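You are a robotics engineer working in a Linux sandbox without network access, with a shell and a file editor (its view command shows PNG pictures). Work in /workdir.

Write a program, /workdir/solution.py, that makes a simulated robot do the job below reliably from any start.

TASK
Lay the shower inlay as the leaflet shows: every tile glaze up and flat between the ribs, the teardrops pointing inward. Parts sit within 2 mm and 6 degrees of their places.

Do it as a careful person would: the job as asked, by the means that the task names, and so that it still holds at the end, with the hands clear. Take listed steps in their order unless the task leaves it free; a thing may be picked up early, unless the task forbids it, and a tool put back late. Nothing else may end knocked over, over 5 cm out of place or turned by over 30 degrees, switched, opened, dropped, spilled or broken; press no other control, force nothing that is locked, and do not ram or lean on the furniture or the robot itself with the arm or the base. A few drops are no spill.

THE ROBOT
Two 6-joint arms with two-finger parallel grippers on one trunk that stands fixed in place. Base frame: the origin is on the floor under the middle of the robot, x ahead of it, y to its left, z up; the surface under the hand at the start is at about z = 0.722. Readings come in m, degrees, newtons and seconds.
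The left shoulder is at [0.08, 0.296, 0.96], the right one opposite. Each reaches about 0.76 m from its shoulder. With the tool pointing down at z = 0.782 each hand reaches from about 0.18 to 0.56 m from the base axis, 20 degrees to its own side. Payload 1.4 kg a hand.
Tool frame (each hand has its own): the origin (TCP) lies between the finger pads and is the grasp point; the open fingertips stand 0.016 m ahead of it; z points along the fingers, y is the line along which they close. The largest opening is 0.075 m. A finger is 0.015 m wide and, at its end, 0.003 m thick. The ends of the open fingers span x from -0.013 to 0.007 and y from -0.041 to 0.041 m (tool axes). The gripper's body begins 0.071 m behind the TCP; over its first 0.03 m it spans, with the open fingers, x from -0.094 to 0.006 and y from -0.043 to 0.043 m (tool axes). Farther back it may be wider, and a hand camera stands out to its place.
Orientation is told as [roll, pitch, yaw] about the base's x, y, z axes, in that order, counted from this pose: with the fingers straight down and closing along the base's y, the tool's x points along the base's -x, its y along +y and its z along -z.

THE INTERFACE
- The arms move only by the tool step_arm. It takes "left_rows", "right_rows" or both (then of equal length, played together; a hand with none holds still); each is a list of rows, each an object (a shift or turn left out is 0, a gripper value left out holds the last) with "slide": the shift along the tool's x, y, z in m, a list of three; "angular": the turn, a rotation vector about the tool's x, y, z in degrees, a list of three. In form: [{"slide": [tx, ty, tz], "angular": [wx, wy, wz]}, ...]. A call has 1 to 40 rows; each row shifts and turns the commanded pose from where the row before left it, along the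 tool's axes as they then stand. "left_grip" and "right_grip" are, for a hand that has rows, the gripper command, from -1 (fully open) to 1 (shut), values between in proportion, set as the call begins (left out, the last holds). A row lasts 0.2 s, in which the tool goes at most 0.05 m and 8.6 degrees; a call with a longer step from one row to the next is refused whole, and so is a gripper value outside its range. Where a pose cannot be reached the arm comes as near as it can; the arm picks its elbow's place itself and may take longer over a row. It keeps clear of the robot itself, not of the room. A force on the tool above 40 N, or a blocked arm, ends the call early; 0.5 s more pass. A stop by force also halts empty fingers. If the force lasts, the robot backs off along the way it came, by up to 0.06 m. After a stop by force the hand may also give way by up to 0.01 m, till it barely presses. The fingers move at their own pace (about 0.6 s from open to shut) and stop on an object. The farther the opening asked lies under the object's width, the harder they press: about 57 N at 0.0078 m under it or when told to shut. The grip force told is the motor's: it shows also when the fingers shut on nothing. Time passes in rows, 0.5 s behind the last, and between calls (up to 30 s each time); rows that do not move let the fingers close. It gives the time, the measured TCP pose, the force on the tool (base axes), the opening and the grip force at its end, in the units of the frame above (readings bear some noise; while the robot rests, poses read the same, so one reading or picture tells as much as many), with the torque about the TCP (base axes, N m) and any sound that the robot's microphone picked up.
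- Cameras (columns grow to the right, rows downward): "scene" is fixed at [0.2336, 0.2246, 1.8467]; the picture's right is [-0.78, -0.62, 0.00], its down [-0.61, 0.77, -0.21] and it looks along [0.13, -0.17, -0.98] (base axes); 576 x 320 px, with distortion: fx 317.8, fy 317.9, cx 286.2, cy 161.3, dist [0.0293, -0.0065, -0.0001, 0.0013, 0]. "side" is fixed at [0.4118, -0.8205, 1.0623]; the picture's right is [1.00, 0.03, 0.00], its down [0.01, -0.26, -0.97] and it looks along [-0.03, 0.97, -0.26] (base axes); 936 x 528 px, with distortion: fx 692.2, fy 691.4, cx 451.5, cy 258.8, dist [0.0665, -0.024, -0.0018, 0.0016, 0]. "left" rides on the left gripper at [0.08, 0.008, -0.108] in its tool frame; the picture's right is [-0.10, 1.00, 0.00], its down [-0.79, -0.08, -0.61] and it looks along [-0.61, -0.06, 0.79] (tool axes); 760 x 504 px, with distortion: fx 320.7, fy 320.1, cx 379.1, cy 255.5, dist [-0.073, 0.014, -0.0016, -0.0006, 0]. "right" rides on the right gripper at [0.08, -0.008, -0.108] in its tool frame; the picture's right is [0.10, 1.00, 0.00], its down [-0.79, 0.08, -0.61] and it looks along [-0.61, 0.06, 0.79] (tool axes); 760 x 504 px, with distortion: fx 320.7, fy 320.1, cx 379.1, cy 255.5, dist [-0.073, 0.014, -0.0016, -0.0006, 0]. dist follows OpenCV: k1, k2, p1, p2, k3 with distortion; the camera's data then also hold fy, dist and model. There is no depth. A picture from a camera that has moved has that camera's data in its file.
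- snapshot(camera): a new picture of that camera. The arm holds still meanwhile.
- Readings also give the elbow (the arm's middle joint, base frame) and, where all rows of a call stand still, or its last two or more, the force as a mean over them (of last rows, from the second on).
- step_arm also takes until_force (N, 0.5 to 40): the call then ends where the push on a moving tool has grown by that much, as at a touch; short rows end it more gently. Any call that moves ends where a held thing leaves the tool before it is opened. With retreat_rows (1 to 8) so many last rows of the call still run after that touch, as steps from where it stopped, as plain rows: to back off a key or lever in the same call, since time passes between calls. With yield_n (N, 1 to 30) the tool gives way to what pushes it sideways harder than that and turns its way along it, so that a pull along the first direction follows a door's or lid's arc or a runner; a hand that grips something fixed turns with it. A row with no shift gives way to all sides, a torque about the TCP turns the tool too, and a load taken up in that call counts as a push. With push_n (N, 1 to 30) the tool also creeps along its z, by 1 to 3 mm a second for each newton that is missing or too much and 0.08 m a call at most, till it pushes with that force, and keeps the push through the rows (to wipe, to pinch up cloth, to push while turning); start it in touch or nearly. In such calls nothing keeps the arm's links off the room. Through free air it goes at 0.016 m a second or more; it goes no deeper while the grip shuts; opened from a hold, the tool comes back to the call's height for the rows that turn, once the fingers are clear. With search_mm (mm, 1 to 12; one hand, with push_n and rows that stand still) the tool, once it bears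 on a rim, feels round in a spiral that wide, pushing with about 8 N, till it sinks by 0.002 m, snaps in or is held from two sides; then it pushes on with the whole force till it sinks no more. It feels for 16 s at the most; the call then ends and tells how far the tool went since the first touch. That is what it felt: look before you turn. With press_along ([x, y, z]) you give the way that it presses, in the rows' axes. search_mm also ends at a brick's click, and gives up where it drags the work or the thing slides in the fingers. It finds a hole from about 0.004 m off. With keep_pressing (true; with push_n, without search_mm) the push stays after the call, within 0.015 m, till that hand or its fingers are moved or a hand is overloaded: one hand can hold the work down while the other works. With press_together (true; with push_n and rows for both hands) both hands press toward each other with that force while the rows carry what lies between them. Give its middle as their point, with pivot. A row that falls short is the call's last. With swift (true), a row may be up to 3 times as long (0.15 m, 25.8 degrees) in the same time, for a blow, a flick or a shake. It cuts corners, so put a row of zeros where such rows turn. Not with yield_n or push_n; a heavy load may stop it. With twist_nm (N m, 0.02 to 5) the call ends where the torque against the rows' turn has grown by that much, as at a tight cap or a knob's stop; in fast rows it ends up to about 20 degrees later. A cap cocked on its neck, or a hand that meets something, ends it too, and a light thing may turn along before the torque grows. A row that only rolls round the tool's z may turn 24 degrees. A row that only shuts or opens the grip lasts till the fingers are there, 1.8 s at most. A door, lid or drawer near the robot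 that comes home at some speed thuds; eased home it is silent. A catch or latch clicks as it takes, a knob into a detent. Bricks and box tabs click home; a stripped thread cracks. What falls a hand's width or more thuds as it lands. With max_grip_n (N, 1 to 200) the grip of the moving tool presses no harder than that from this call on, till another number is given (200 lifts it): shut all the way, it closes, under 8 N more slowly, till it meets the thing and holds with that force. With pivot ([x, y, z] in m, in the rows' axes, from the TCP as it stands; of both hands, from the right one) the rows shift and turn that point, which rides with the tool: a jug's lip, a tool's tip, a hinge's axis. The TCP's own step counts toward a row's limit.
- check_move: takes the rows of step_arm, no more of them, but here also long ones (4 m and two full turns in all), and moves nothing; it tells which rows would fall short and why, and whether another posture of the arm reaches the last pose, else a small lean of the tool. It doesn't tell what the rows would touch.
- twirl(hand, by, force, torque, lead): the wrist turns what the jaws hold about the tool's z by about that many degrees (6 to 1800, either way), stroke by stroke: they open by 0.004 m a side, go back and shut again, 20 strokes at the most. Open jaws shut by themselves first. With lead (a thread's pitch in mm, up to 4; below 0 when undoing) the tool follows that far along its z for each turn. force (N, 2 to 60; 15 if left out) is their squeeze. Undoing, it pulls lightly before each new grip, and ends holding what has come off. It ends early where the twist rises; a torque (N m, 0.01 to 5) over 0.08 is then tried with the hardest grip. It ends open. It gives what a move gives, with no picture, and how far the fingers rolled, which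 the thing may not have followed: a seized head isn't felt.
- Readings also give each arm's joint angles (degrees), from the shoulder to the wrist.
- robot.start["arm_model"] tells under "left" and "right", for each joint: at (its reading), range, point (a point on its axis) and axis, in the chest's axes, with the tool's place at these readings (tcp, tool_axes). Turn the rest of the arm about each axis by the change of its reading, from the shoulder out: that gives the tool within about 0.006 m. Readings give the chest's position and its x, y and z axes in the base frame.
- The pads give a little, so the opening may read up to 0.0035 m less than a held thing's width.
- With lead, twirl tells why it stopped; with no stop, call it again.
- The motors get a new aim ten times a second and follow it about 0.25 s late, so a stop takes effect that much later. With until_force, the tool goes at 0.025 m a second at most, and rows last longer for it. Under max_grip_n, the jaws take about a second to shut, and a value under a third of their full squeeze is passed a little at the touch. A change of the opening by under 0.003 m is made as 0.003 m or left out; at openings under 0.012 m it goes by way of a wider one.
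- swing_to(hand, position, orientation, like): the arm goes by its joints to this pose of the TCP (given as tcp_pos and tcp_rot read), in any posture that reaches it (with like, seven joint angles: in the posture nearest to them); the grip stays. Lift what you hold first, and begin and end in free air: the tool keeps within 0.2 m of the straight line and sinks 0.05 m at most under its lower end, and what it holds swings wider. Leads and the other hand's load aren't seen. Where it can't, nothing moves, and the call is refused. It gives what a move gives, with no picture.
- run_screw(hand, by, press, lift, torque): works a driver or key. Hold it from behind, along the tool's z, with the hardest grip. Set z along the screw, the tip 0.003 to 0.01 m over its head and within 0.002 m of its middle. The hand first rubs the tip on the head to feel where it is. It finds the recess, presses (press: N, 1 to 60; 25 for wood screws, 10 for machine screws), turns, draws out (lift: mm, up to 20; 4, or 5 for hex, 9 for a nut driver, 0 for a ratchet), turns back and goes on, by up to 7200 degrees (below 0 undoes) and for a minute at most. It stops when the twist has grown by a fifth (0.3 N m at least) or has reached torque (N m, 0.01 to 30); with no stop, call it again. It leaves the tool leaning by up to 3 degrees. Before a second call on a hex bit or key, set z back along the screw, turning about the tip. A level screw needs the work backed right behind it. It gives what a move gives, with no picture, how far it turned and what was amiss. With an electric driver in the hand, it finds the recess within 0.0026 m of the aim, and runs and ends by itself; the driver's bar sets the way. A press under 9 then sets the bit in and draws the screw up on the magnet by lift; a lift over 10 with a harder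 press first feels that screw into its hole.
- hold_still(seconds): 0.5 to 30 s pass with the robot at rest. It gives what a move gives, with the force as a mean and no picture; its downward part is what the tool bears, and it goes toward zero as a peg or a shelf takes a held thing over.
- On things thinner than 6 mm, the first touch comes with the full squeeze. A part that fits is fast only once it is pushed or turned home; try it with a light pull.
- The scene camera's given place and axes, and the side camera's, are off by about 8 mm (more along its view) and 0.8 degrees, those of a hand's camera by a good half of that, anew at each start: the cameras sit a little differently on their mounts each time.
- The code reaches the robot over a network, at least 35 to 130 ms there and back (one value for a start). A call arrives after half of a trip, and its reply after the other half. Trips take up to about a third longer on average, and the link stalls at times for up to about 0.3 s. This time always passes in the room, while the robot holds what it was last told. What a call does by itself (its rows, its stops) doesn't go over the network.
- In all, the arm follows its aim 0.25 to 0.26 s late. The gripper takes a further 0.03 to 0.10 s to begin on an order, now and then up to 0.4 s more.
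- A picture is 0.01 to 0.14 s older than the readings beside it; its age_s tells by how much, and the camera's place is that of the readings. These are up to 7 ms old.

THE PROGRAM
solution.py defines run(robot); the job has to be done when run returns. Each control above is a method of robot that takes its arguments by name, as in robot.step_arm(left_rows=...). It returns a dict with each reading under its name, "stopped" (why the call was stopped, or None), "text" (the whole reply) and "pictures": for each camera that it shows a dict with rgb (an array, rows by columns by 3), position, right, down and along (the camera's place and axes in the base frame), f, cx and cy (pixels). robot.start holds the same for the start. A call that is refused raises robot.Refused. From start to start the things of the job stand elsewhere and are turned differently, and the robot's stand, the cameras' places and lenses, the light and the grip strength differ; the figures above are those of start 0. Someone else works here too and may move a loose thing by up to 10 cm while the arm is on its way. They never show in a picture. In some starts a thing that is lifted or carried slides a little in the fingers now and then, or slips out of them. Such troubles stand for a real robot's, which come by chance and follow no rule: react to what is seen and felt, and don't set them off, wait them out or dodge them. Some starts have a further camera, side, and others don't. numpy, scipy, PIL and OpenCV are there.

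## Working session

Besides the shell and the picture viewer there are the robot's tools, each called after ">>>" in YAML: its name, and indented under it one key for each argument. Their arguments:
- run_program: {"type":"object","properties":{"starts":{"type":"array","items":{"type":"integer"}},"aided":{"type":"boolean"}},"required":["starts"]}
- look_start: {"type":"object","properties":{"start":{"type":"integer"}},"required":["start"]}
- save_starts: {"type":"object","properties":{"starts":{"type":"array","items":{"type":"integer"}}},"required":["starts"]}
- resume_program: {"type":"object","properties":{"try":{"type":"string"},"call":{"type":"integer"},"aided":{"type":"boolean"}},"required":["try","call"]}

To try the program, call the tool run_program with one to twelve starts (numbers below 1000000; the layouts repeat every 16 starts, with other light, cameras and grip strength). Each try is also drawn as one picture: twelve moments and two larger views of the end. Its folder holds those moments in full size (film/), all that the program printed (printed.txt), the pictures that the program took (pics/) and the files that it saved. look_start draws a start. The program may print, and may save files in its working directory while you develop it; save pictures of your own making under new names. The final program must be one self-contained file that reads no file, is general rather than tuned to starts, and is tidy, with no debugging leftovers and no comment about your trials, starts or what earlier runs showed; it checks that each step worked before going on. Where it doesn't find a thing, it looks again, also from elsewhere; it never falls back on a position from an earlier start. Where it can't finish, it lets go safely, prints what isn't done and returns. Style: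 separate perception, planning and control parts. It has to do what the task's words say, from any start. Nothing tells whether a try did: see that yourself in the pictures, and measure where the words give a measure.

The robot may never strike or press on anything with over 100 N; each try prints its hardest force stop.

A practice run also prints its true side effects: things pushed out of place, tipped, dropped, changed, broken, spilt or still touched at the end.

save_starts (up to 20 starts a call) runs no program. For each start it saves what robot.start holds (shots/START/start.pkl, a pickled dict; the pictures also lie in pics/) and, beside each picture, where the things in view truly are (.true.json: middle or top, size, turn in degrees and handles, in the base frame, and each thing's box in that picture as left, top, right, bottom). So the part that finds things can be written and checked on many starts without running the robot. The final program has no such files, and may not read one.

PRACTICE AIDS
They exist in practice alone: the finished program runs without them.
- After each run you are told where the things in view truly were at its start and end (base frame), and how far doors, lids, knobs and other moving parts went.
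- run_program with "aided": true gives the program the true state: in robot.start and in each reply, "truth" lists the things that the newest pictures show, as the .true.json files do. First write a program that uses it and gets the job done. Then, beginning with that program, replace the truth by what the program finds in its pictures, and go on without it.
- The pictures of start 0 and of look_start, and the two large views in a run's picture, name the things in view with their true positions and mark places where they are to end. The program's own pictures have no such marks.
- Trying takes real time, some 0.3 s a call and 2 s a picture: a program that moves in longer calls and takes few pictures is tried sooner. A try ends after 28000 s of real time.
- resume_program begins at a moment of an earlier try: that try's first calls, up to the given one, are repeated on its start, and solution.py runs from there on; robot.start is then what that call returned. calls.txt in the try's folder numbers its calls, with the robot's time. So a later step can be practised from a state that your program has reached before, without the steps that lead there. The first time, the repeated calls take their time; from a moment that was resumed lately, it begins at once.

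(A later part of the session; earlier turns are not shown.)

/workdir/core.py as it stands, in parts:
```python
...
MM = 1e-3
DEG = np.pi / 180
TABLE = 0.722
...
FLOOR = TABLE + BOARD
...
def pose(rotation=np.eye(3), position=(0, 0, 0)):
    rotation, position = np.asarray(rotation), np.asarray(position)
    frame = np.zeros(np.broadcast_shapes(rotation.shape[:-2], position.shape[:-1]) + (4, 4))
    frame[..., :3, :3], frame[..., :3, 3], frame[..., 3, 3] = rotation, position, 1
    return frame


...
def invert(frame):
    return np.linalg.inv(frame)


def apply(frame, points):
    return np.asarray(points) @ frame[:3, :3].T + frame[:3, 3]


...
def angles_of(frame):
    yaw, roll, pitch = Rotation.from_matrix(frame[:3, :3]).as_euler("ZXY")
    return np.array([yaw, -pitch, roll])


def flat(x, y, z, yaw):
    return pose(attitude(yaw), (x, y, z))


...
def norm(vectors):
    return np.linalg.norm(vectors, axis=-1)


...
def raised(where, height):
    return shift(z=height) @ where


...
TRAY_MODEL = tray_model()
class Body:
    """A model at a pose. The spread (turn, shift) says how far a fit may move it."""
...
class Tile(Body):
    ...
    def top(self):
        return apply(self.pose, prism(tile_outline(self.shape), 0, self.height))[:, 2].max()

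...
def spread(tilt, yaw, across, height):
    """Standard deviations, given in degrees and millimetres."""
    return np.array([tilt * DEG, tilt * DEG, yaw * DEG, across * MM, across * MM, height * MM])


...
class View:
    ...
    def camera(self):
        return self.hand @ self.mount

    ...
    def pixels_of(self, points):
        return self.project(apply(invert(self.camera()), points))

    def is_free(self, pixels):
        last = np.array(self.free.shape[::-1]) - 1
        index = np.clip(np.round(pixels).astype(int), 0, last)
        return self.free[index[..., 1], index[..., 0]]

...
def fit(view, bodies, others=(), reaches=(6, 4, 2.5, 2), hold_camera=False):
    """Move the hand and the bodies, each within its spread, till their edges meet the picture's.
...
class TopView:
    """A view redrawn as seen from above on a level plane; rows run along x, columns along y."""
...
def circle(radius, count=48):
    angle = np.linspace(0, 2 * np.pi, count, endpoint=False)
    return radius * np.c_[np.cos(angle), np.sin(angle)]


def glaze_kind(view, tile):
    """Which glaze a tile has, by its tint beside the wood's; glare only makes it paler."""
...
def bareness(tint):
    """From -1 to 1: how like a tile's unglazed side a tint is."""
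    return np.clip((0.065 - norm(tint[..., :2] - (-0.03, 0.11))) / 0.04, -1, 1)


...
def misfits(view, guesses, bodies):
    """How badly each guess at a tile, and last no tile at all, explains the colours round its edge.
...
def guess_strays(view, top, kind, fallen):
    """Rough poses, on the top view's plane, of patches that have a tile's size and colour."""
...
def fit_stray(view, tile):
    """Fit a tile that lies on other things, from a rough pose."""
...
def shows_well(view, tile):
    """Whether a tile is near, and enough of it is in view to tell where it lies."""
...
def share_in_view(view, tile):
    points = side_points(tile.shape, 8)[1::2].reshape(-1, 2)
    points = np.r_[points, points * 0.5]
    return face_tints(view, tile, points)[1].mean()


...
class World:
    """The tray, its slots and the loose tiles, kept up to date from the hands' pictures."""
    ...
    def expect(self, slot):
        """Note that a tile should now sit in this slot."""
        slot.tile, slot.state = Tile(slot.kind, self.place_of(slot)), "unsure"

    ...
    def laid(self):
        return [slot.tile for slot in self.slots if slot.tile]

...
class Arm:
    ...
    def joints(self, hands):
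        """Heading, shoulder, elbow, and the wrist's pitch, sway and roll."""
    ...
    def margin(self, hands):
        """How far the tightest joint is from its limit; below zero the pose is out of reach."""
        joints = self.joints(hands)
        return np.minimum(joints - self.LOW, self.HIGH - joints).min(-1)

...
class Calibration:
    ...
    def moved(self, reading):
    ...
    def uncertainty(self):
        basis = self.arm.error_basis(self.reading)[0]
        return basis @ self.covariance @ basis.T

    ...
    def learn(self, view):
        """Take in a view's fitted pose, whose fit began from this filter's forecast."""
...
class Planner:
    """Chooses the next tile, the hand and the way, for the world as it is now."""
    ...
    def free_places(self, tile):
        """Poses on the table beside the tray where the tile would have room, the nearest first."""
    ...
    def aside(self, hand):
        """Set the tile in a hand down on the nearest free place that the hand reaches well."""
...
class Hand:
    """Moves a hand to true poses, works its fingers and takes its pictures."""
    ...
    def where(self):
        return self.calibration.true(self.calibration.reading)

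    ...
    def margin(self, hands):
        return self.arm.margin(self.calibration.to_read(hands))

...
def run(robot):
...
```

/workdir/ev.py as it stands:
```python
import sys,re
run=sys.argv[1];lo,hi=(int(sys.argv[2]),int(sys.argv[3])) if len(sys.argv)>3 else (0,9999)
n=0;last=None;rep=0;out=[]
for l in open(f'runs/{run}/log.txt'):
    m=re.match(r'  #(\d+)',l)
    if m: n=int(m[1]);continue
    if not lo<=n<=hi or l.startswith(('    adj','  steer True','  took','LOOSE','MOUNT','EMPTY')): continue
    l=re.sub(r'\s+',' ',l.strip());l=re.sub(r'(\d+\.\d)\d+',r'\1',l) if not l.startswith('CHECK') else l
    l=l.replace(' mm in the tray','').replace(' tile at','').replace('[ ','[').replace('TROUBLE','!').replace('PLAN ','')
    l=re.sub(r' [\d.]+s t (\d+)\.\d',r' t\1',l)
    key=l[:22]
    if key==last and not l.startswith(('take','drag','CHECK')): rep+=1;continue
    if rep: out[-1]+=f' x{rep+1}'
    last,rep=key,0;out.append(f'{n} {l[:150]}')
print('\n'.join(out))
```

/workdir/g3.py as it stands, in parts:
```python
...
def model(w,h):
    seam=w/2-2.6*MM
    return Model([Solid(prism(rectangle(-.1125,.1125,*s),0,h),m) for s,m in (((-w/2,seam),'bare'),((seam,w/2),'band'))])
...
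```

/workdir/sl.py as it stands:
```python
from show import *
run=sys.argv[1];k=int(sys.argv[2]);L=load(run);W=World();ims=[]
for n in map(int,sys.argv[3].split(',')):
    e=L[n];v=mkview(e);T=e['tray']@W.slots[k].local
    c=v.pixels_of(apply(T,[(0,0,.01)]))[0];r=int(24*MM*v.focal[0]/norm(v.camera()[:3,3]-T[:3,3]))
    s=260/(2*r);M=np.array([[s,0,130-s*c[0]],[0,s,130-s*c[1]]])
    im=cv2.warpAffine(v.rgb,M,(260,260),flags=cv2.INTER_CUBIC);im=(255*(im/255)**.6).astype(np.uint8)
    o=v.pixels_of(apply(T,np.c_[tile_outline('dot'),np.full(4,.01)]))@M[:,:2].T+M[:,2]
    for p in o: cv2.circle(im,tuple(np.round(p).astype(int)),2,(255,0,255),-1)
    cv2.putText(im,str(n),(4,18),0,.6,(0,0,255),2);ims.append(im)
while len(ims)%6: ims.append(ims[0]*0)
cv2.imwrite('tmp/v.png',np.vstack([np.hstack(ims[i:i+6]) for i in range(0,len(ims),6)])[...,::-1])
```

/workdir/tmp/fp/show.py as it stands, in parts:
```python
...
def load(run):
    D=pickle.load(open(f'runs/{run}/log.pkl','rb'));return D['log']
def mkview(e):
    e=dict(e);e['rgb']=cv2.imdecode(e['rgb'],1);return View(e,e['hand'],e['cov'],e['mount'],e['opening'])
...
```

```bash
cd /workdir && sed -n 1,25p y2.py
```

```text
from show import *
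import glob,json,sys
from PIL import Image
def readings(run):
    L=load(run);S=pickle.load(open('shots/%d/start.pkl'%(int(run.split('start')[1])%16),'rb'))
    fs=sorted(glob.glob(f'runs/{run}/pics/*_left.png')+glob.glob(f'runs/{run}/pics/*_right.png'))
    key={}
    for f in fs: key[np.asarray(Image.open(f).convert('RGB'))[::40,::40].tobytes()]=f
    class R: start=S
    H={s:Hand(R,s) for s in ('left','right')}
    out=[]
    for e in L:
        f=key.get(cv2.imdecode(e['rgb'],1)[::40,::40].tobytes())
        if f is None: out.append(None);continue
        j=json.load(open(f[:-4]+'.json'));j=j.get('camera',j)
        out.append(camera_pose(j)@invert(H[e['side']].nominal_mount))
    return L,H,out
if __name__=='__main__':
    L,H,R=readings(sys.argv[1])
    for n in map(int,sys.argv[2].split(',')):
        e,r=L[n],R[n]
        if r is not None: print(n,e['side'][0],'forecast',twist_between(r,e['start'])*U,'fit',twist_between(r,e['hand'])*U,'J',(H[e['side']].arm.joints(r)/DEG).round(0))
```

```bash
cd /workdir && cat > stub.py <<'E'
from show import *
def state(run,n):
    """World, hands and planner as they were at look n of a logged try."""
    L=load(run);S=pickle.load(open('shots/%d/start.pkl'%(int(run.split('start')[1])%16),'rb'))
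    class R:
        start=S
        def hold_still(seconds): return S
        def snapshot(camera): return S
    H=[Hand(R,s) for s in ('left','right')];W=World()
    for h in H:
        for e in L[:n+1]:
            if e['side']==h.side:
                h.mount=e['mount'];h.calibration.moved(e['reading']);v=type('V',(),{})();v.hand=e['hand']
                f=h.calibration.uncertainty();v.covariance=np.linalg.inv(np.linalg.inv(f)+np.diag(1/spread(.2,.2,.5,.5)**2));h.calibration.learn(v)
    e=L[n];W.tray=Body(TRAY_MODEL,e['tray']);W.loose=[Tile(k,T,fallen=f) for k,T,s,f in e['loose']];W.handled=e['dropped']
    for s,f in zip(W.slots,e['filled']):
        if f: W.expect(s);s.state='seated'
    h=H[e['side']=='right']
    if e['load']:
        k,T,s,f=e['load'];h.load=Tile(k,T,fallen=f);h.grip=invert(e['hand'])@T
    return L,W,H,h,Planner(W,H)
E
cat > st_aside.py <<'E'
from stub import *
L,W,H,h,P=state('031_start8',61)
print(angles_of(h.where())/DEG,h.where()[:3,3],h.arm.joints(h.calibration.reading)/DEG)
p=P.aside(h);print(p.cost,p.goal)
F=list(P.free_places(h.load));print(len(F))
for t in F[:400:8]:
    hh=raised(t.pose,5*MM)@invert(h.grip);print(t.pose[:2,3],round(angles_of(t.pose)[0]/DEG),round(h.margin(hh)/DEG),end=' | ')
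E
python st_aside.py
```

```text
[87.54 -5.77 -7.67] [0.59 0.02 0.77] [-21.91  79.21   7.34  67.27  -2.15 109.51]
inf [[ 0.   -1.    0.    0.66]
 [ 1.    0.    0.    0.07]
 [ 0.    0.    1.    0.72]
 [ 0.    0.    0.    1.  ]]
272
[0.66 0.07] 90 -12 | [0.66 0.13] 90 -12 | [0.66 0.25] 90 -12 | [0.66 0.37] 90 -12 | [0.63 0.43] 0 -49 | [0.66 0.43] 135 -12 | [ 0.51 -0.35] 0 -12 | [0.66 0.46] 135 -12 | [ 0.6  -0.35] 180 -12 | [ 0.66 -0.35] 90 -12 | [ 0.48 -0.38] 90 -12 | [ 0.45 -0.38] 90 -12 | [ 0.6  -0.38] 180 -12 | [0.63 0.52] 0 -40 | [0.66 0.52] 0 -42 | [0.51 0.55] 0 -32 | [ 0.54 -0.41] 0 -12 | [ 0.45 -0.41] 90 -12 | [0.57 0.55] 0 -35 | [ 0.6  -0.41] -135 -12 | [ 0.63 -0.41] -135 -12 | [ 0.66 -0.41] 180 -12 | [ 0.51 -0.44] 90 -12 | [ 0.48 -0.44] 135 -12 | [ 0.54 -0.44] 180 -12 | [ 0.57 -0.44] 90 -12 | [ 0.6  -0.44] 0 -12 | [ 0.63 -0.44] 0 -12 | [ 0.66 -0.44] 0 -13 | [ 0.51 -0.47] 0 -12 | [ 0.48 -0.47] -135 -12 | [ 0.57 -0.47] 0 -12 | [ 0.6  -0.47] 135 -12 | [ 0.63 -0.47] -135 -12 | 
```

```bash
cd /workdir && python ev.py 031_start9 158 200 | cut -c1-175; echo; python ev.py 031_start8 418 455 | cut -c1-175; grep -h "^TRAY " runs/031_start9/log.txt runs/031_start8/log.txt; grep -h TRUE runs/031_start9/log.txt runs/031_start8/log.txt | grep -E "TRUE (17|15) "
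```

```text
163 CHECK black (-28, -57) 17 NOT FILLED 161 3 perched -0.18/0.45 -0.43/1.12 -0.73/1.85 [0.78 0.57 0.74] [1.41 0.88 2.11] [0. 2.2 2.12] [-0. -0. 11.71]
163 TRUE 17 black 0 perched -0.7 3 (0.7, 14, -43.0)
163 drag black right 0.3 [310.8 -3.8 736.5] [44.3 0. 11.7] spot [-0. 4.1 10. ] att [50.0 -0. 0. ] way [2.8 -2.9] black (-28, -57) t740
169 CHECK black (-28, -57) 17 NOT FILLED 167 3 perched -0.13/0.54 -0.43/1.30 -0.68/2.03 [0.86 0.6 0.76] [2.59 2.67 0.67] [0. 2.2 2.12] [-0. -0. 11.71]
169 TRUE 17 black 1 perched -0.6 3 (0.7, 14, -43.0)
169 drag black right 0.3 [310.8 -3.8 736.5] [44.3 0. 11.7] spot [-0. 4.1 10. ] att [50.0 -0. 0. ] way [2.8 -2.9] black (-28, -57) t771
176 CHECK black (-28, -57) 17 NOT FILLED 174 3 perched -0.11/0.53 -0.42/1.32 -0.70/2.03 [0.74 0.7 0.7 ] [-0.85 1.29 0.59] [0. 2.2 2.12] [-0. -0. 11.71]
176 TRUE 17 black 2 perched -0.7 3 (0.7, 14, -43.0)
176 drag black right 0.3 [310.8 -3.8 736.5] [44.3 0. 11.7] spot [-0. 4.1 10. ] att [50.0 -0. 0. ] way [2.8 -2.9] black (-28, -57) t801
184 CHECK black (-28, -57) 17 NOT FILLED 182 3 perched -0.07/0.50 -0.38/1.31 -0.62/1.98 [0.7 0.69 0.7 ] [0.94 1.79 -0.11] [0. 2.2 2.12] [-0. -0. 11.71]
184 TRUE 17 black 3 perched -0.6 3 (0.7, 14, -43.0)
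184 drag black right 0.3 [310.8 -3.8 736.5] [44.3 0. 11.7] spot [-0. 4.1 10. ] att [50.0 -0. 0. ] way [2.8 -2.9] black (-28, -57) t831
191 CHECK black (-28, -57) 17 NOT FILLED 189 3 empty -0.04/0.44 -0.32/1.24 -0.58/1.92 [0.6 0.64 0.7 ] [0.96 0.97 0.33] [0. 2.2 2.12] [-0. -0. 11.71]
191 TRUE 17 black 4 empty -0.5 3 (0.7, 13, -43.0)
191 drag black right 0.3 [310.8 -3.8 736.5] [44.3 0. 11.7] spot [-3.4 -0.9 10. ] att [49.3 -0. 0. ] way [10. 17.3] None t861

424 CHECK black (28, -57) 15 NOT FILLED 422 3 perched -0.02/0.46 -0.05/0.99 -0.09/1.48 [0.3 0.55 0.87] [2.4 -4.52 -2.37] [1.2 0. 1.7] [-0. 9.42 -0. ]
424 TRUE 15 black 0 perched -0.0 3 None
424 drag black left 0.7 [532.3 13.2 736.1 ] [43.0 9.4 0. ] spot [4.1 0. 10. ] att [-31.0 20. 0. ] way [-2.3 -2.1] black (28, -57) t2289
431 CHECK black (28, -57) 15 NOT FILLED 429 3 perched -0.26/0.79 -0.29/1.34 -0.48/1.74 [0.84 0.57 0.46] [-5.39 -4.23 -5.5 ] [0.85 0.85 3.13] [-0. 8.04 9.5
431 TRUE 15 black 1 perched -0.4 3 None
431 drag black left 0.7 [531.5 13.6 737.5] [43.0 8.0 9.5] spot [2.9 2.9 10. ] att [-31.0 20. 0. ] way [-0.2 -3.0] black (28, -57) t2397
437 CHECK black (28, -57) 15 NOT FILLED 435 3 perched -0.25/0.75 -0.23/1.23 -0.44/1.68 [0.87 0.79 0.37] [-7.24 -4.13 -3.91] [0.85 0.85 3.13] [-0. 8.04 9.5
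437 TRUE 15 black 2 perched -0.4 3 None
437 drag black left 0.7 [531.5 13.6 737.5] [43.0 8.0 9.5] spot [2.9 2.9 10. ] att [-31.0 20. 0. ] way [-0.2 -3.0] black (28, -57) t2426
443 CHECK black (28, -57) 15 NOT FILLED 441 3 perched -0.17/0.68 -0.19/1.23 -0.40/1.71 [0.84 0.79 0.54] [-5.78 -3.35 -4.23] [0.85 0.85 3.13] [-0. 8.04 9.5
443 TRUE 15 black 3 perched -0.4 3 None
443 drag black left 0.7 [531.5 13.6 737.5] [43.0 8.0 9.5] spot [2.9 2.9 10. ] att [-31.0 20. 0. ] way [-0.2 -3.0] black (28, -57) t2456
449 CHECK black (28, -57) 15 NOT FILLED 447 3 empty -0.17/0.71 -0.16/1.18 -0.39/1.66 [0.88 0.52 0.44] [-6.05 -3.39 -3.98] [0.85 0.85 3.13] [-0. 8.04 9.53]
449 TRUE 15 black 4 empty -0.3 3 None
449 drag black left 0.0 [531.5 13.6 737.5] [43.0 8.0 9.5] spot [-2.3 -2.6 10. ] att [-31.7 20. 0. ] way [0. 20.] None t2485
TRAY 0.3416 0.0512 -0.7 missing set() looks 20
TRAY 0.5049 0.0704 -1.97 missing set() looks 11
TRUE 17 black 0 perched -0.73 3 (0.741, 14, -43.0)
TRUE 17 black 1 perched -0.68 3 (0.741, 14, -43.0)
TRUE 17 black 2 perched -0.70 3 (0.741, 14, -43.0)
TRUE 17 black 3 perched -0.62 3 (0.741, 14, -43.0)
TRUE 17 black 4 empty -0.58 3 (0.741, 13, -43.0)
TRUE 15 black 0 seated +0.19 2 None
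TRUE 15 black 0 seated +0.15 2 None
TRUE 17 black 0 seated +0.38 3 (0.739, 0, -135.0)
TRUE 15 black 0 perched -0.09 3 None
TRUE 15 black 1 perched -0.48 3 None
TRUE 15 black 2 perched -0.44 3 None
TRUE 15 black 3 perched -0.40 3 None
TRUE 15 black 4 empty -0.39 3 None
```

```bash
cd /workdir && awk '/  #165 /,/  #171 /' runs/031_start9/log.txt | sed -E 's/ +/ /g' | cut -c1-190; python sl.py 031_start9 17 163,164,165,167,169,170,171,176,177,178,183,184,185,189,190,191,192,193
```

```text
 #165 r sure11 s3 d[-0.13 0.07 -0.19 0.5 -0.52 -0.07] z33.6 e70
 adjust [ 0.3 -0.15 0.29 -1.11 3.14 -4.46] lag [ 0.73 -3.64 0.3 ] F [-0.8 -0.7 -0.1]
 #166 r sure11 s2 d[-0.07 0.12 -0.08 0.14 -0.45 -0.42] z28.7 e70
 adjust [ 0. -0. -0. -0.07 0.07 -8.33] lag [ 1.1 -3.31 4.12] F [-0.5 -1.2 9.2]
 adjust [ 0.03 0.06 -0. 8.4 -8.38 -0.13] lag [-4.02 1.92 3.55] F [-0.5 2.3 8.7]
 adjust [-0. 0. 0. 0.11 -0.11 12.83] lag [-1.21 -1.14 -2.1 ] F [ 1.3 0.7 -0.4]
 #167 r sure11 s4 d[-0.02 0.1 0.13 -0.66 0.81 -0.95] z58.1 e69
 #168 r sure11 s1 d[ 0.08 -0.04 0.13 -0.69 1.7 -0.47] z71.1 e64
 #169 r sure11 s2 d[-0.02 0.02 0.05 -0.2 1.03 0.2 ] z76.6 e93
CHECK black tile at (-28, -57) mm in the tray 17 NOT FILLED 167 3 perched -0.13/0.54 -0.43/1.30 -0.68/2.03 [0.86 0.6 0.76] [2.59 2.67 0.67] [0. 2.2 2.12] [-0. -0. 11.71]
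TRUE 17 black 1 perched -0.68 3 (0.741, 14, -43.0)
PLAN drag black right 0.39 [310.88 -3.86 736.52] [44.3 0. 11.71] spot [-0. 4.16 10. ] att [50.04 -0. 0. ] way [ 2.87 -2.94] black tile at (-28, -57) mm in the tray 0.2s t 771.8
 #170 r sure11 s2 d[-0.04 0.09 0.25 -0.43 0.15 -0.55] z68.3 e68 loose 5 missing 
 #171 r sure11 s2 d[-0.11 0.04 -0.08 0.46 -0.62 0.07] z33.4 e70
```

View /workdir/tmp/v.png

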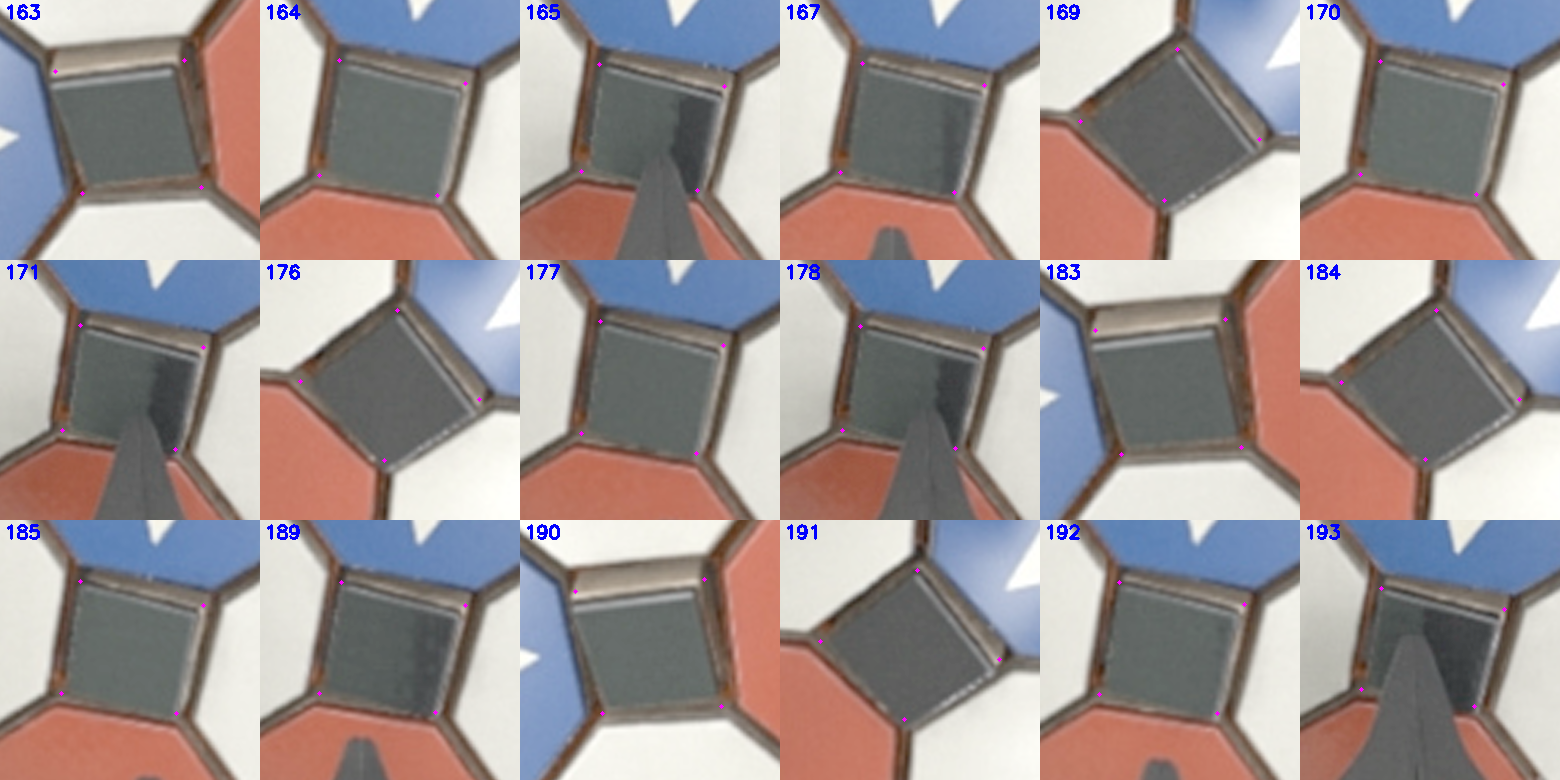

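```bash
cd /workdir && awk '/  #81 /,/  #99 /' runs/031_start8/log.txt | grep -v adjust | sed -E 's/ +/ /g' | cut -c1-170; python show.py 031_start8 81,88,91,92,93,94,95,97,101 f
```

```text
 #81 l sure11 s20 WAITED d[-0.36 -2.03 -0.27 9.27 -5.74 9.37] z30.8 e21 load 0.92/102 g[52.72 0.12 0.17][-179.83 -9.78 -0.07] w13.4
 steer False z 2.2 err [13.06 10.57 7.16] [-0.38 1.03 2.08]
TROUBLE the tile did not come to its place
 !! play left stopped in row 6 (left hand): the force on the tool changed by as much as was asked; the commanded pose now lies on the row's line, as far along as the tool
STRAY green! [118.27 -12.26 -12.37] [90.16 -0.08 -0.16] 0.85 loose 82
 #82 l sure11 s8 d[ 0.21 0.14 -0.12 -2.22 -1.38 -0.29] z76.2 e41 loose 19 missing 
PLAN take white right 11.97 [ 611.06 -122.62 722. ] [-3.32 -0. 0. ] grasp [45. 30. 0.] [-0.3 -0.3 5. ] 67.0 [ 454.95 -379.61] 1.8s t 219.7
 #83 r sure11 s3 d[ 0.23 -0.21 -0.1 0.55 0.94 0.13] z51.6 e39 loose 19 missing 
 #84 r sure11 s3 d[ 0.12 -0.13 0.05 0.1 2.19 0.44] z17.8 e41
 #85 r sure11 s1 d[ 0.11 -0.15 -0.12 0.73 -0.15 0.55] z6.0 e42
 took 53.0 23.0 grip [-2.25 0. -5.19] [-40.89 -22.22 -20.71]
 #86 r sure11 s1 d[ 0.28 -0.01 -0.05 0.1 0.69 0.19] z19.0 e98 load 0.94/82 g[-2.66 0.07 -5.05][-40.83 -22.01 -20.61] w53.0
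 #87 r sure11 s0 d[ 0.11 -0.07 -0.14 0.26 0.13 0.22] z7.4 e98 load 0.96/83 g[-2.66 0.07 -5.05][-40.83 -22.01 -20.61] w53.0
 steer True z -10.9 err [ 0.23 -1.63 0.14] [-0.15 0.18 -0.16]
 #88 r sure11 s1 d[ 0.2 -0.05 -0.01 -0.05 0.88 0.12] z41.9 e97 loose 19 missing 
PLAN drag green! left 34.02 [623.53 54. 722. ] [87.77 -0. 0. ] spot [54.33 8.76 15.55] att [ 71.04 0. -30. ] way [ 45. -77.94] None 0.6s t 428.5
 #89 l sure11 s56 WAITED d[ 0. -0.24 0.15 -2.01 0.86 3.45] z63.1 e72 loose 19 missing 
 #90 l sure11 s46 WAITED d[-0.03 -0.3 0.16 1.29 0.74 4.53] z25.3 e72
 #91 l sure11 s11 d[ 0.08 -0.12 0.11 0.72 -0.09 1.44] z20.4 e72
 #92 l sure11 s4 d[ 0.26 0.24 -0.03 0.15 0.24 -1.21] z46.9 e36 loose 18 missing {'green'}
 #93 l sure11 s7 d[ 0.23 0.23 0.08 0.27 0.58 -1.1 ] z53.3 e29 loose 18 missing {'green'}
 #94 r sure10 s1 d[ 0.09 -0.07 0.02 -0.44 -0.17 -0.6 ] z101.8 e22 loose 18 missing {'green'}
 #95 l sure11 s7 d[ 0.28 -0.01 0.25 0.91 0.68 -1.27] z69.3 e23 loose 18 missing {'green'}
 #96 l sure11 s11 d[ 0.05 0.41 -0.43 0.1 2.97 -0.42] z79.1 e34 loose 18 missing {'green'}
 #97 r sure10 s1 d[-0.05 0.17 0.11 -0.89 0.48 -0.71] z75.3 e73 loose 18 missing {'green'}
 #98 l sure11 s4 d[0.25 0.03 0.27 1.82 0.21 0.44] z92.3 e28 loose 18 missing {'green'}
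NO PLAN ['green tile at (94, 0) mm in the tray', 'green tile at (-94, 0) mm in the tray'] [] 0.0s
TROUBLE no tile can be had
 #99 l sure11 s6 d[-0.09 0.31 -0.28 0.9 1.03 -1.09] z91.3 e25 loose 18 missing {'green'}
```

View /workdir/tmp/v.png

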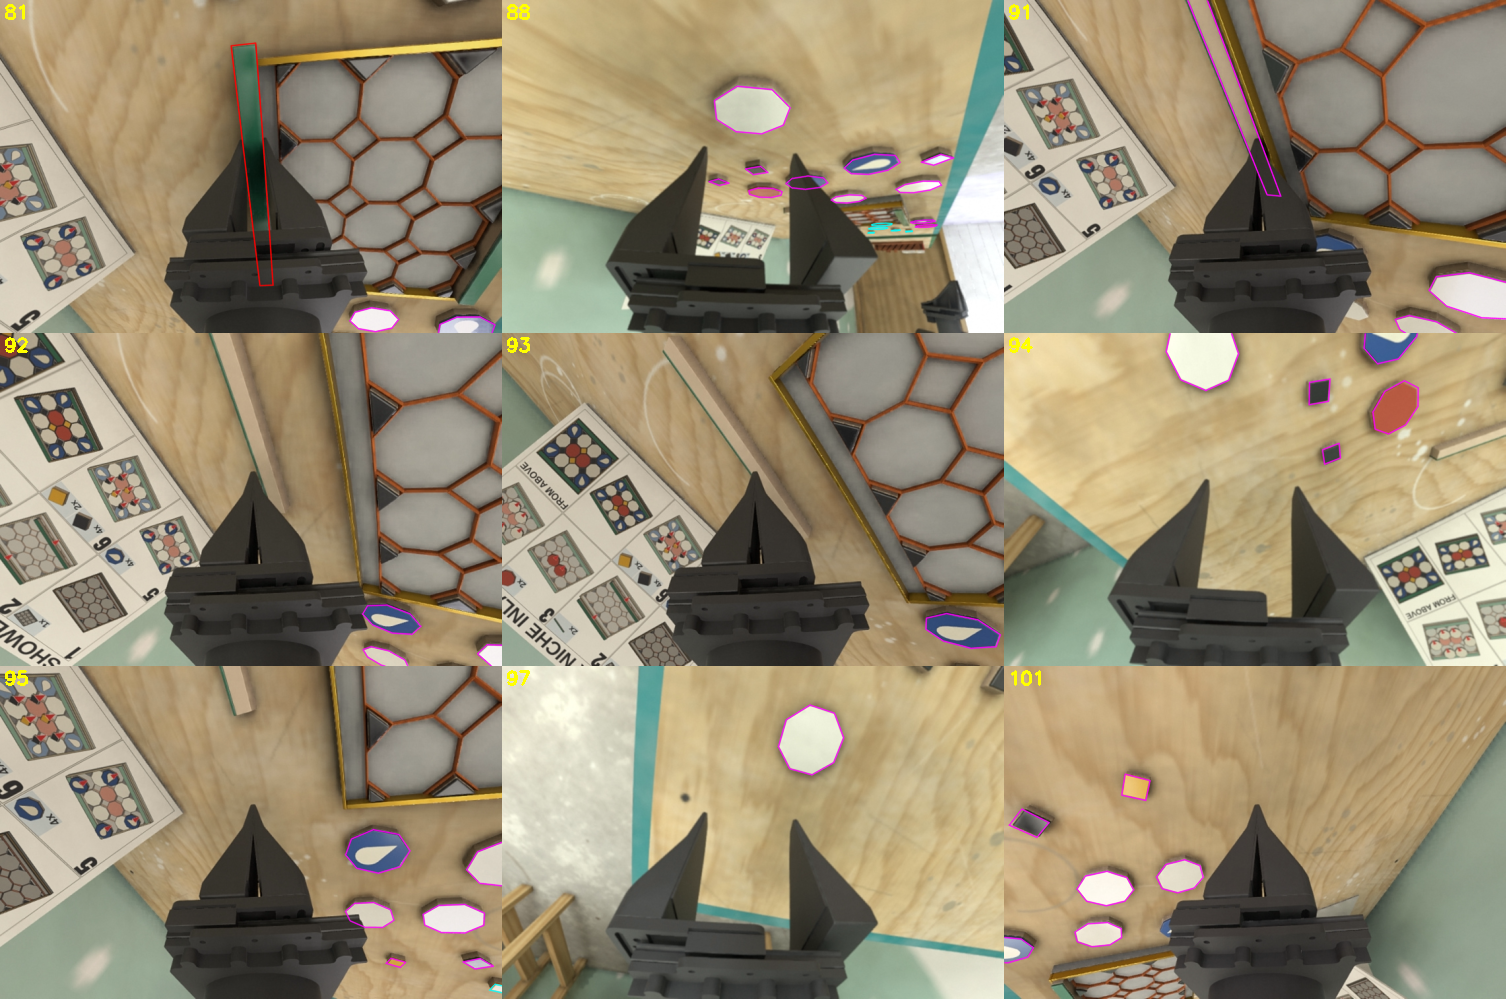

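```bash
cd /workdir && python build.py && grep -n "def bareness" -A12 src/*.py | cut -d- -f3- ; grep -n "class TopView" -A32 src/40_detect.py | cut -d- -f2-; grep -n "def slide_to_end" -A24 src/*.py | cut -d- -f3-; grep -n "def glaze_kind" -A14 src/*.py | cut -d- -f3-; grep -n "^def peaks" -A8 src/*.py | cut -d- -f3-
```

```text
src/40_detect.py:183:def bareness(tint):
    """From -1 to 1: how like a tile's unglazed side a tint is."""
    return np.clip((0.065 - norm(tint[..., :2] - (-0.03, 0.11))) / 0.04, -1, 1)


def slide_to_end(view, tile):
    """How far along its length a strip has to slide to meet its ends, or None if neither shows."""
    half, beyond = round(tile.length / 2 / MM), 7
    line = np.arange(-3 * half, 3 * half + 1) * MM
    tint, shows = face_tints(view, tile, np.c_[line, 0 * line])
    green = np.clip((np.minimum(-0.2, 0.05 - tint[:, 1]) - tint[:, 0]) / 0.05, -1, 1)
    alike = (bareness(tint) if tile.fallen else green) * shows
    window = np.pad(np.ones(2 * half + 1), beyond, constant_values=-1)
5:class TopView:
    """A view redrawn as seen from above on a level plane; rows run along x, columns along y."""

    def __init__(self, view, height, step, radius=0.42):
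        camera = view.camera()
        above = camera[2, 3] - height
        radius = min(radius, 2.6 * above)
        self.height, self.step, self.corner = height, step, camera[:2, 3] - radius
        line = np.arange(0, 2 * radius, step, dtype=np.float32) - np.float32(radius)
        x, y = np.meshgrid(line, line, indexing="ij")
        sight = np.stack([x, y, np.full_like(x, -above)], -1) @ camera[:3, :3].astype(np.float32)
        pixels = view.project(sight)
        self.valid = view.is_free(pixels) & (sight[..., 2] > 0.02) & (np.hypot(x, y) < radius)
        self.rgb = pick_pixels(cv2.GaussianBlur(view.rgb, (0, 0), 0.8), pixels).astype(np.float32)
        self.tints = tints(self.rgb) - view.wood

    def point(self, cell):
        return self.corner + np.asarray(cell) * self.step

    def cell(self, point):
        return (np.asarray(point)[..., :2] - self.corner) / self.step


def disc(diameter):
    return cv2.getStructuringElement(cv2.MORPH_ELLIPSE, (diameter, diameter))


def tray_stencil(yaw, scale, step):
    half, fine = int(0.17 / step), 4
    image = np.zeros(((2 * half + 1) * fine,) * 2, np.float32)
    for solid in TRAY_MODEL.solids:
        if solid.edges:
            cells = (solid.corners @ attitude(yaw).T)[:, 1::-1] * scale / step + half + 0.5
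src/40_detect.py:188:def slide_to_end(view, tile):
    """How far along its length a strip has to slide to meet its ends, or None if neither shows."""
    half, beyond = round(tile.length / 2 / MM), 7
    line = np.arange(-3 * half, 3 * half + 1) * MM
    tint, shows = face_tints(view, tile, np.c_[line, 0 * line])
    green = np.clip((np.minimum(-0.2, 0.05 - tint[:, 1]) - tint[:, 0]) / 0.05, -1, 1)
    alike = (bareness(tint) if tile.fallen else green) * shows
    window = np.pad(np.ones(2 * half + 1), beyond, constant_values=-1)
    best = np.argmax(np.correlate(alike, window, "valid"))
    covered = alike[best:best + len(window)] * window
    ends = covered[:2 * beyond].mean(), covered[-2 * beyond:].mean()
    return line[best + beyond + half] if max(ends) > 0.55 and min(ends) > -0.1 else None


def find_tiles(view, tray):
    """The tiles that lie on the table in this view."""
    top = TopView(view, TABLE + 10 * MM, 2 * MM)
    eye, tiles = view.camera()[:3, 3], []
    for shape, point, yaw in guess_tiles(top):
        height = SIZES[shape][2]
        seen_at = 0.8 * height if yaw is None else height
        point = point + (eye[:2] - point) * (seen_at - 10 * MM) / (eye[2] - TABLE - 10 * MM)
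        where = flat(*point, TABLE, yaw or 0.0)
        if (np.abs(invert(tray.pose) @ where)[:2, 3] < OUTER + 4 * MM).all():
            continue
src/40_detect.py:111:def glaze_kind(view, tile):
    """Which glaze a tile has, by its tint beside the wood's; glare only makes it paler."""
    points = circle(5 * MM if tile.shape == "dot" else 0.41 * tile.width) * [tile.length / tile.width, 1]
    tint, shows = face_tints(view, tile, points)
    if shows.mean() < (0.15 if tile.shape == "strip" else 0.4):
        return None
    redder, bluer, lighter = np.median(tint[shows], axis=0)
    if tile.shape == "strip":
        return "green" if redder < -0.15 and bluer < 0.18 else None
    if tile.shape == "dot":
        if bluer < -0.1 and lighter > -0.4:
            return "yellow"
        return "black" if -0.35 < redder < 0.05 and 0.08 < bluer < 0.55 and lighter < 0.1 else None
    if redder > 0.05:
        return "red"
src/40_detect.py:62:def peaks(merit, floor, apart):
    best = (merit > floor) & (merit == cv2.dilate(merit, np.ones((apart, apart))))
    cells = np.argwhere(best)
    return cells[np.argsort(-merit[best])][:14]


def guess_tiles(top):
    """Shapes and rough poses of patches that have a tile's size and lie on bare wood."""
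    tint = top.tints
```

```bash
cd /workdir && cat > st_fallen.py <<'E'
from stub import *
run=sys.argv[1];L=load(run);ims=[]
def full(e):
    v=mkview(e);W=World();W.tray=Body(TRAY_MODEL,e['tray'])
    for s,f in zip(W.slots,e['filled']):
        if f: W.expect(s)
    v.bodies=[W.tray]+W.laid()+[t for t in (Tile(k,T,fallen=f) for k,T,s,f in e['loose']) if share_in_view(v,t)>.2 and not t.fallen];v.on_tray=v.sure=True
    return v
if __name__=='__main__':
  for n in map(int,sys.argv[2].split(',')):
    v=full(L[n]);top=TopView(v,FLOOR+16*MM,2*MM,radius=.3)
    ev=bareness(top.tints)*top.valid
    ims.append(np.uint8(np.clip(ev*127+127,0,255)))
    for w in guess_strays(v,top,'green',True):
        for turn in (0,np.pi):
            t=Tile('green',w,fallen=True);t.pose=w@flat(0,0,-t.height,turn);fit_stray(v,t)
            print(n,(w[:2,3]/MM).round(),round(angles_of(w)[0]/DEG),'->',(t.pose[:3,3]/MM).round(),round(angles_of(t.pose)[0]/DEG),f'{t.score:.2f}/{t.seen} gain {np.diff(misfits(v,[t],v.bodies))[0]:.2f}',shows_well(v,t),glaze_kind(v,t))
  cv2.imwrite('tmp/v.png',np.hstack([cv2.resize(i,(400,400)) for i in ims]))
E
python st_fallen.py 031_start8 92,93,96,98
```

```text
92 [660. -36.] 87 -> [670. -37. 722.] 86 0.30/278 gain 0.74 False None
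92 [660. -36.] 87 -> [673. -35. 722.] -93 0.61/264 gain 0.59 False None
92 [662.   4.] 87 -> [673.   8. 722.] 86 0.43/294 gain 0.81 True None
92 [662.   4.] 87 -> [676.   8. 722.] -93 0.75/273 gain 0.59 True None
92 [664.  40.] 87 -> [675.  48. 722.] 86 0.37/295 gain 0.81 False None
92 [664.  40.] 87 -> [678.  47. 722.] -93 0.64/270 gain 0.59 False None
93 [655. -13.] 90 -> [671. -25. 722.] 87 0.30/380 gain 1.00 True None
93 [655. -13.] 90 -> [674. -24. 722.] -93 0.55/333 gain 0.69 True None
93 [653. -41.] 90 -> [671. -23. 722.] 87 0.37/376 gain 1.00 True None
93 [653. -41.] 90 -> [673. -44. 722.] -93 0.55/343 gain 0.66 True None
96 [658.  -9.] 87 -> [671. -23. 722.] 87 0.53/255 gain 1.33 True None
96 [658.  -9.] 87 -> [674. -24. 722.] -93 0.60/254 gain 0.90 True None
```

```bash
cd /workdir && sed -n '/^def fit(/,/^def /p' src/30_vision.py | head -90; sed -n '/^class Edges/,/^def fit(/p' src/30_vision.py | head -5; grep -n "^def \|^class " src/30_vision.py
```

```text
def fit(view, bodies, others=(), reaches=(6, 4, 2.5, 2), hold_camera=False):
    """Move the hand and the bodies, each within its spread, till their edges meet the picture's.

    The unknowns are the hand's twist and, for each body, its twist and an offset in pixels
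    that takes up the blur. Sets each body's score: the share of its edges that was found, in
    which a short edge counts as much as a long one.
    """
    count = 6 + 7 * len(bodies)
    prior = np.zeros((count, count))
    prior[:6, :6] = np.eye(6) * 1e14 if hold_camera else np.linalg.inv(view.covariance)
    for k, body in enumerate(bodies):
        deviation = np.r_[np.full(6, 1e-7) if body.spread is None else body.spread, 0.2]
        block = slice(6 + 7 * k, 13 + 7 * k)
        axes = np.eye(7)
        axes[:3, :3] = axes[3:6, 3:6] = (view.hand if body.in_hand else body.pose)[:3, :3]
        prior[block, block] = axes @ np.diag(deviation ** -2.0) @ axes.T
        body.score, body.seen = 0.0, 0
    hand_before, poses_before = view.hand, [body.pose for body in bodies]
    free = np.array([not body.in_hand for body in bodies])
    state, edges = np.zeros(count), None
    for turn, reach in enumerate(reaches):
        if turn % 2 == 0:
            edges = Edges(view, bodies, others)
        if len(edges.owner) < 4:
            return
        frames = [invert(view.camera()) @ body.pose for body in bodies]
        if turn % 2 == 0:
            local = edges.place(invert(frames), edges.points)
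            tangents = edges.tangents
        points = edges.place(frames, local)
        pixels = view.project(points)
        normals = unit(view.project(points + 1e-5 * tangents) - pixels) @ [[0, 1], [-1, 0]]
        normals *= np.sign((normals * edges.outward).sum(1))[:, None]
        found, clarity = match_edges(view, edges, pixels, normals, reach)
        for step in range(4):
            camera = view.camera()
            world = edges.place([body.pose for body in bodies], local)
            points = apply(invert(camera), world)
            miss = ((found - view.project(points)) * normals).sum(1) - state[12::7][edges.owner]
            weight = clarity / (1 + (miss / max(0.5, 0.5 * reach * 0.6 ** step)) ** 2)
            slope = pixel_gradient(view, points, normals) @ camera[:3, :3].T
            origins = np.array([body.pose[:3, 3] for body in bodies])[edges.owner]
            by_hand = -np.c_[np.cross(world - view.hand[:3, 3], slope), slope]
            by_body = np.c_[np.cross(world - origins, slope), slope, np.ones(len(miss))]
            jacobian = np.c_[by_hand * free[edges.owner, None], by_body]
            normal, pull = prior.copy(), -prior @ state
            for k in np.unique(edges.owner):
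                own = edges.owner == k
                index = np.r_[:6, 6 + 7 * k:13 + 7 * k]
                weighted = jacobian[own].T * weight[own]
                normal[np.ix_(index, index)] += weighted @ jacobian[own]
                pull[index] += weighted @ miss[own]
            state += np.linalg.solve(normal, pull)
            view.hand = displace(hand_before, state[:6])
            for k, body in enumerate(bodies):
                body.pose = displace(poses_before[k], state[6 + 7 * k:])
                if body.in_hand:
                    body.pose = view.hand @ invert(hand_before) @ body.pose
    if not hold_camera:
        view.covariance = np.linalg.inv(normal)[:6, :6]
    for k, body in enumerate(bodies):
        own = edges.owner == k
        share = np.minimum(6 / np.bincount(edges.edge[own])[edges.edge[own]], 1)
        body.seen = own.sum()
        body.score = (clarity * (np.abs(miss) < 1))[own] @ share / max(share.sum(), 1)


def finger_points(opening):
class Edges:
    """The points at which the fitted bodies should show an edge in a view."""

    STEP = 3.0
    PROBES = np.array([-1.6, -0.3, 0.5, 2.0])
10:def camera_pose(picture):
15:def pick_pixels(image, pixels):
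20:def tints(rgb):
26:def wood_tint(rgb):
34:def finger_outlines(opening):
38:class View:
93:def first_hits(solids, directions):
120:def solids_of(bodies, camera):
125:def materials_of(solids, hit):
129:class Edges:
175:def search_edges(view, pixels, normals, contrast, reach):
193:def match_edges(view, edges, pixels, normals, reach):
209:def pixel_gradient(view, points, normals):
215:def fit(view, bodies, others=(), reaches=(6, 4, 2.5, 2), hold_camera=False):
282:def finger_points(opening):
293:def find_mount(views):
```

```bash
cd /workdir && cat > st_f2.py <<'E'
from st_fallen import *
ims=[]
for n,crop in ((92,(280,0,200,300)),(93,(220,0,200,300)),(96,None)):
    v=full(L[n]);t=Tile('green',flat(.674,-.024,TABLE,-93*DEG),fallen=True);t.spread=spread(.1,2,2,.1);fit(v,[t],v.bodies,reaches=(4,3,2,2),hold_camera=True)
    print(t.pose[:3,3],t.score,t.seen)
    c=v.pixels_of(apply(t.pose,[(0,0,.01)]))[0];x0,y0=int(np.clip(c[0]-125,0,510)),int(np.clip(c[1]-150,0,204));k=2
    im=cv2.resize(v.rgb[y0:y0+300,x0:x0+250],None,fx=k,fy=k,interpolation=cv2.INTER_CUBIC)
    p=v.pixels_of(apply(t.pose,t.model.points[::6]))
    for q in p: cv2.circle(im,tuple(np.round((q-(x0,y0)+.5)*k-.5).astype(int)),1,(255,0,255),-1)
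    ims.append(im)
cv2.imwrite('tmp/v.png',np.hstack(ims)[...,::-1])
E
python st_f2.py 031_start8
```

```text
[ 0.67 -0.02  0.72] 0.638153678104514 268
[ 0.67 -0.02  0.72] 0.5600651747794583 333
[ 0.67 -0.02  0.72] 0.604127974104783 254
```

View /workdir/tmp/v.png

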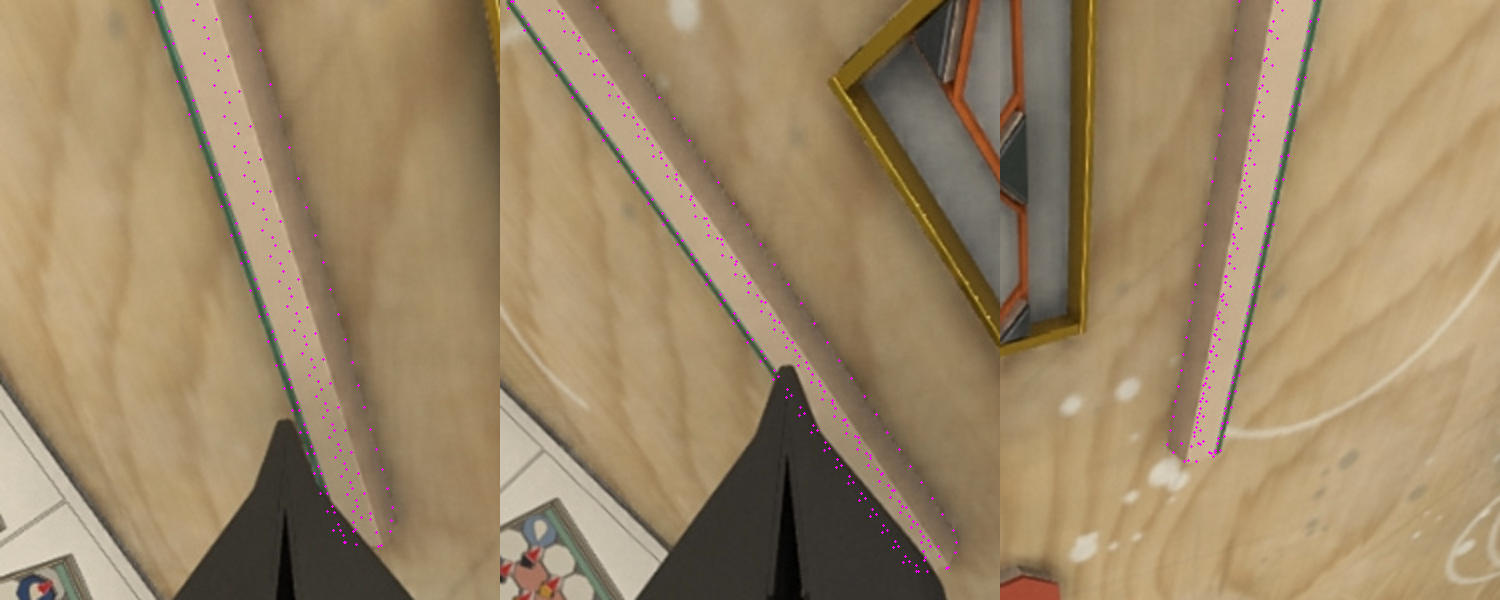

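```bash
cd /workdir && cat > st_f3.py <<'E'
from st_fallen import *
ims=[]
t=Tile('green',flat(.674,-.024,TABLE,-93*DEG),fallen=True)
c=[]
for n in range(92,160):
    v=mkview(L[n])
    for s in (-1,1):
        p=apply(t.pose,[(s*.1125,0,.007)]);q=v.pixels_of(p);d=v.camera()[:3,3]-p[0]
        if v.is_free(q)[0] and 30<q[0,0]<730 and 30<q[0,1]<470: c.append((-(s*d@t.pose[:3,0])/norm(d)**2,n,q[0]))
c.sort(key=lambda r:r[0])
for m,n,q in c[:6]:
    v=mkview(L[n]);k=7;M=np.array([[k,0,200-k*q[0]],[0,k,200-k*q[1]]],float)
    im=cv2.warpAffine(v.rgb,M,(400,400),flags=cv2.INTER_CUBIC);cv2.putText(im,str(n),(4,18),0,.6,(0,0,255),2);ims.append(im)
L2=load('030_start127')
for n in (44,45):
    q=(350,155);v=mkview(L2[n]);k=6;M=np.array([[k,0,200-k*q[0]],[0,k,200-k*q[1]]],float)
    ims.append(cv2.warpAffine(v.rgb,M,(400,400),flags=cv2.INTER_CUBIC))
while len(ims)%4: ims.append(ims[0]*0)
cv2.imwrite('tmp/v.png',np.vstack([np.hstack(ims[i:i+4]) for i in range(0,len(ims),4)])[...,::-1])
E
python st_f3.py 031_start8
```

```text
(no output)
```

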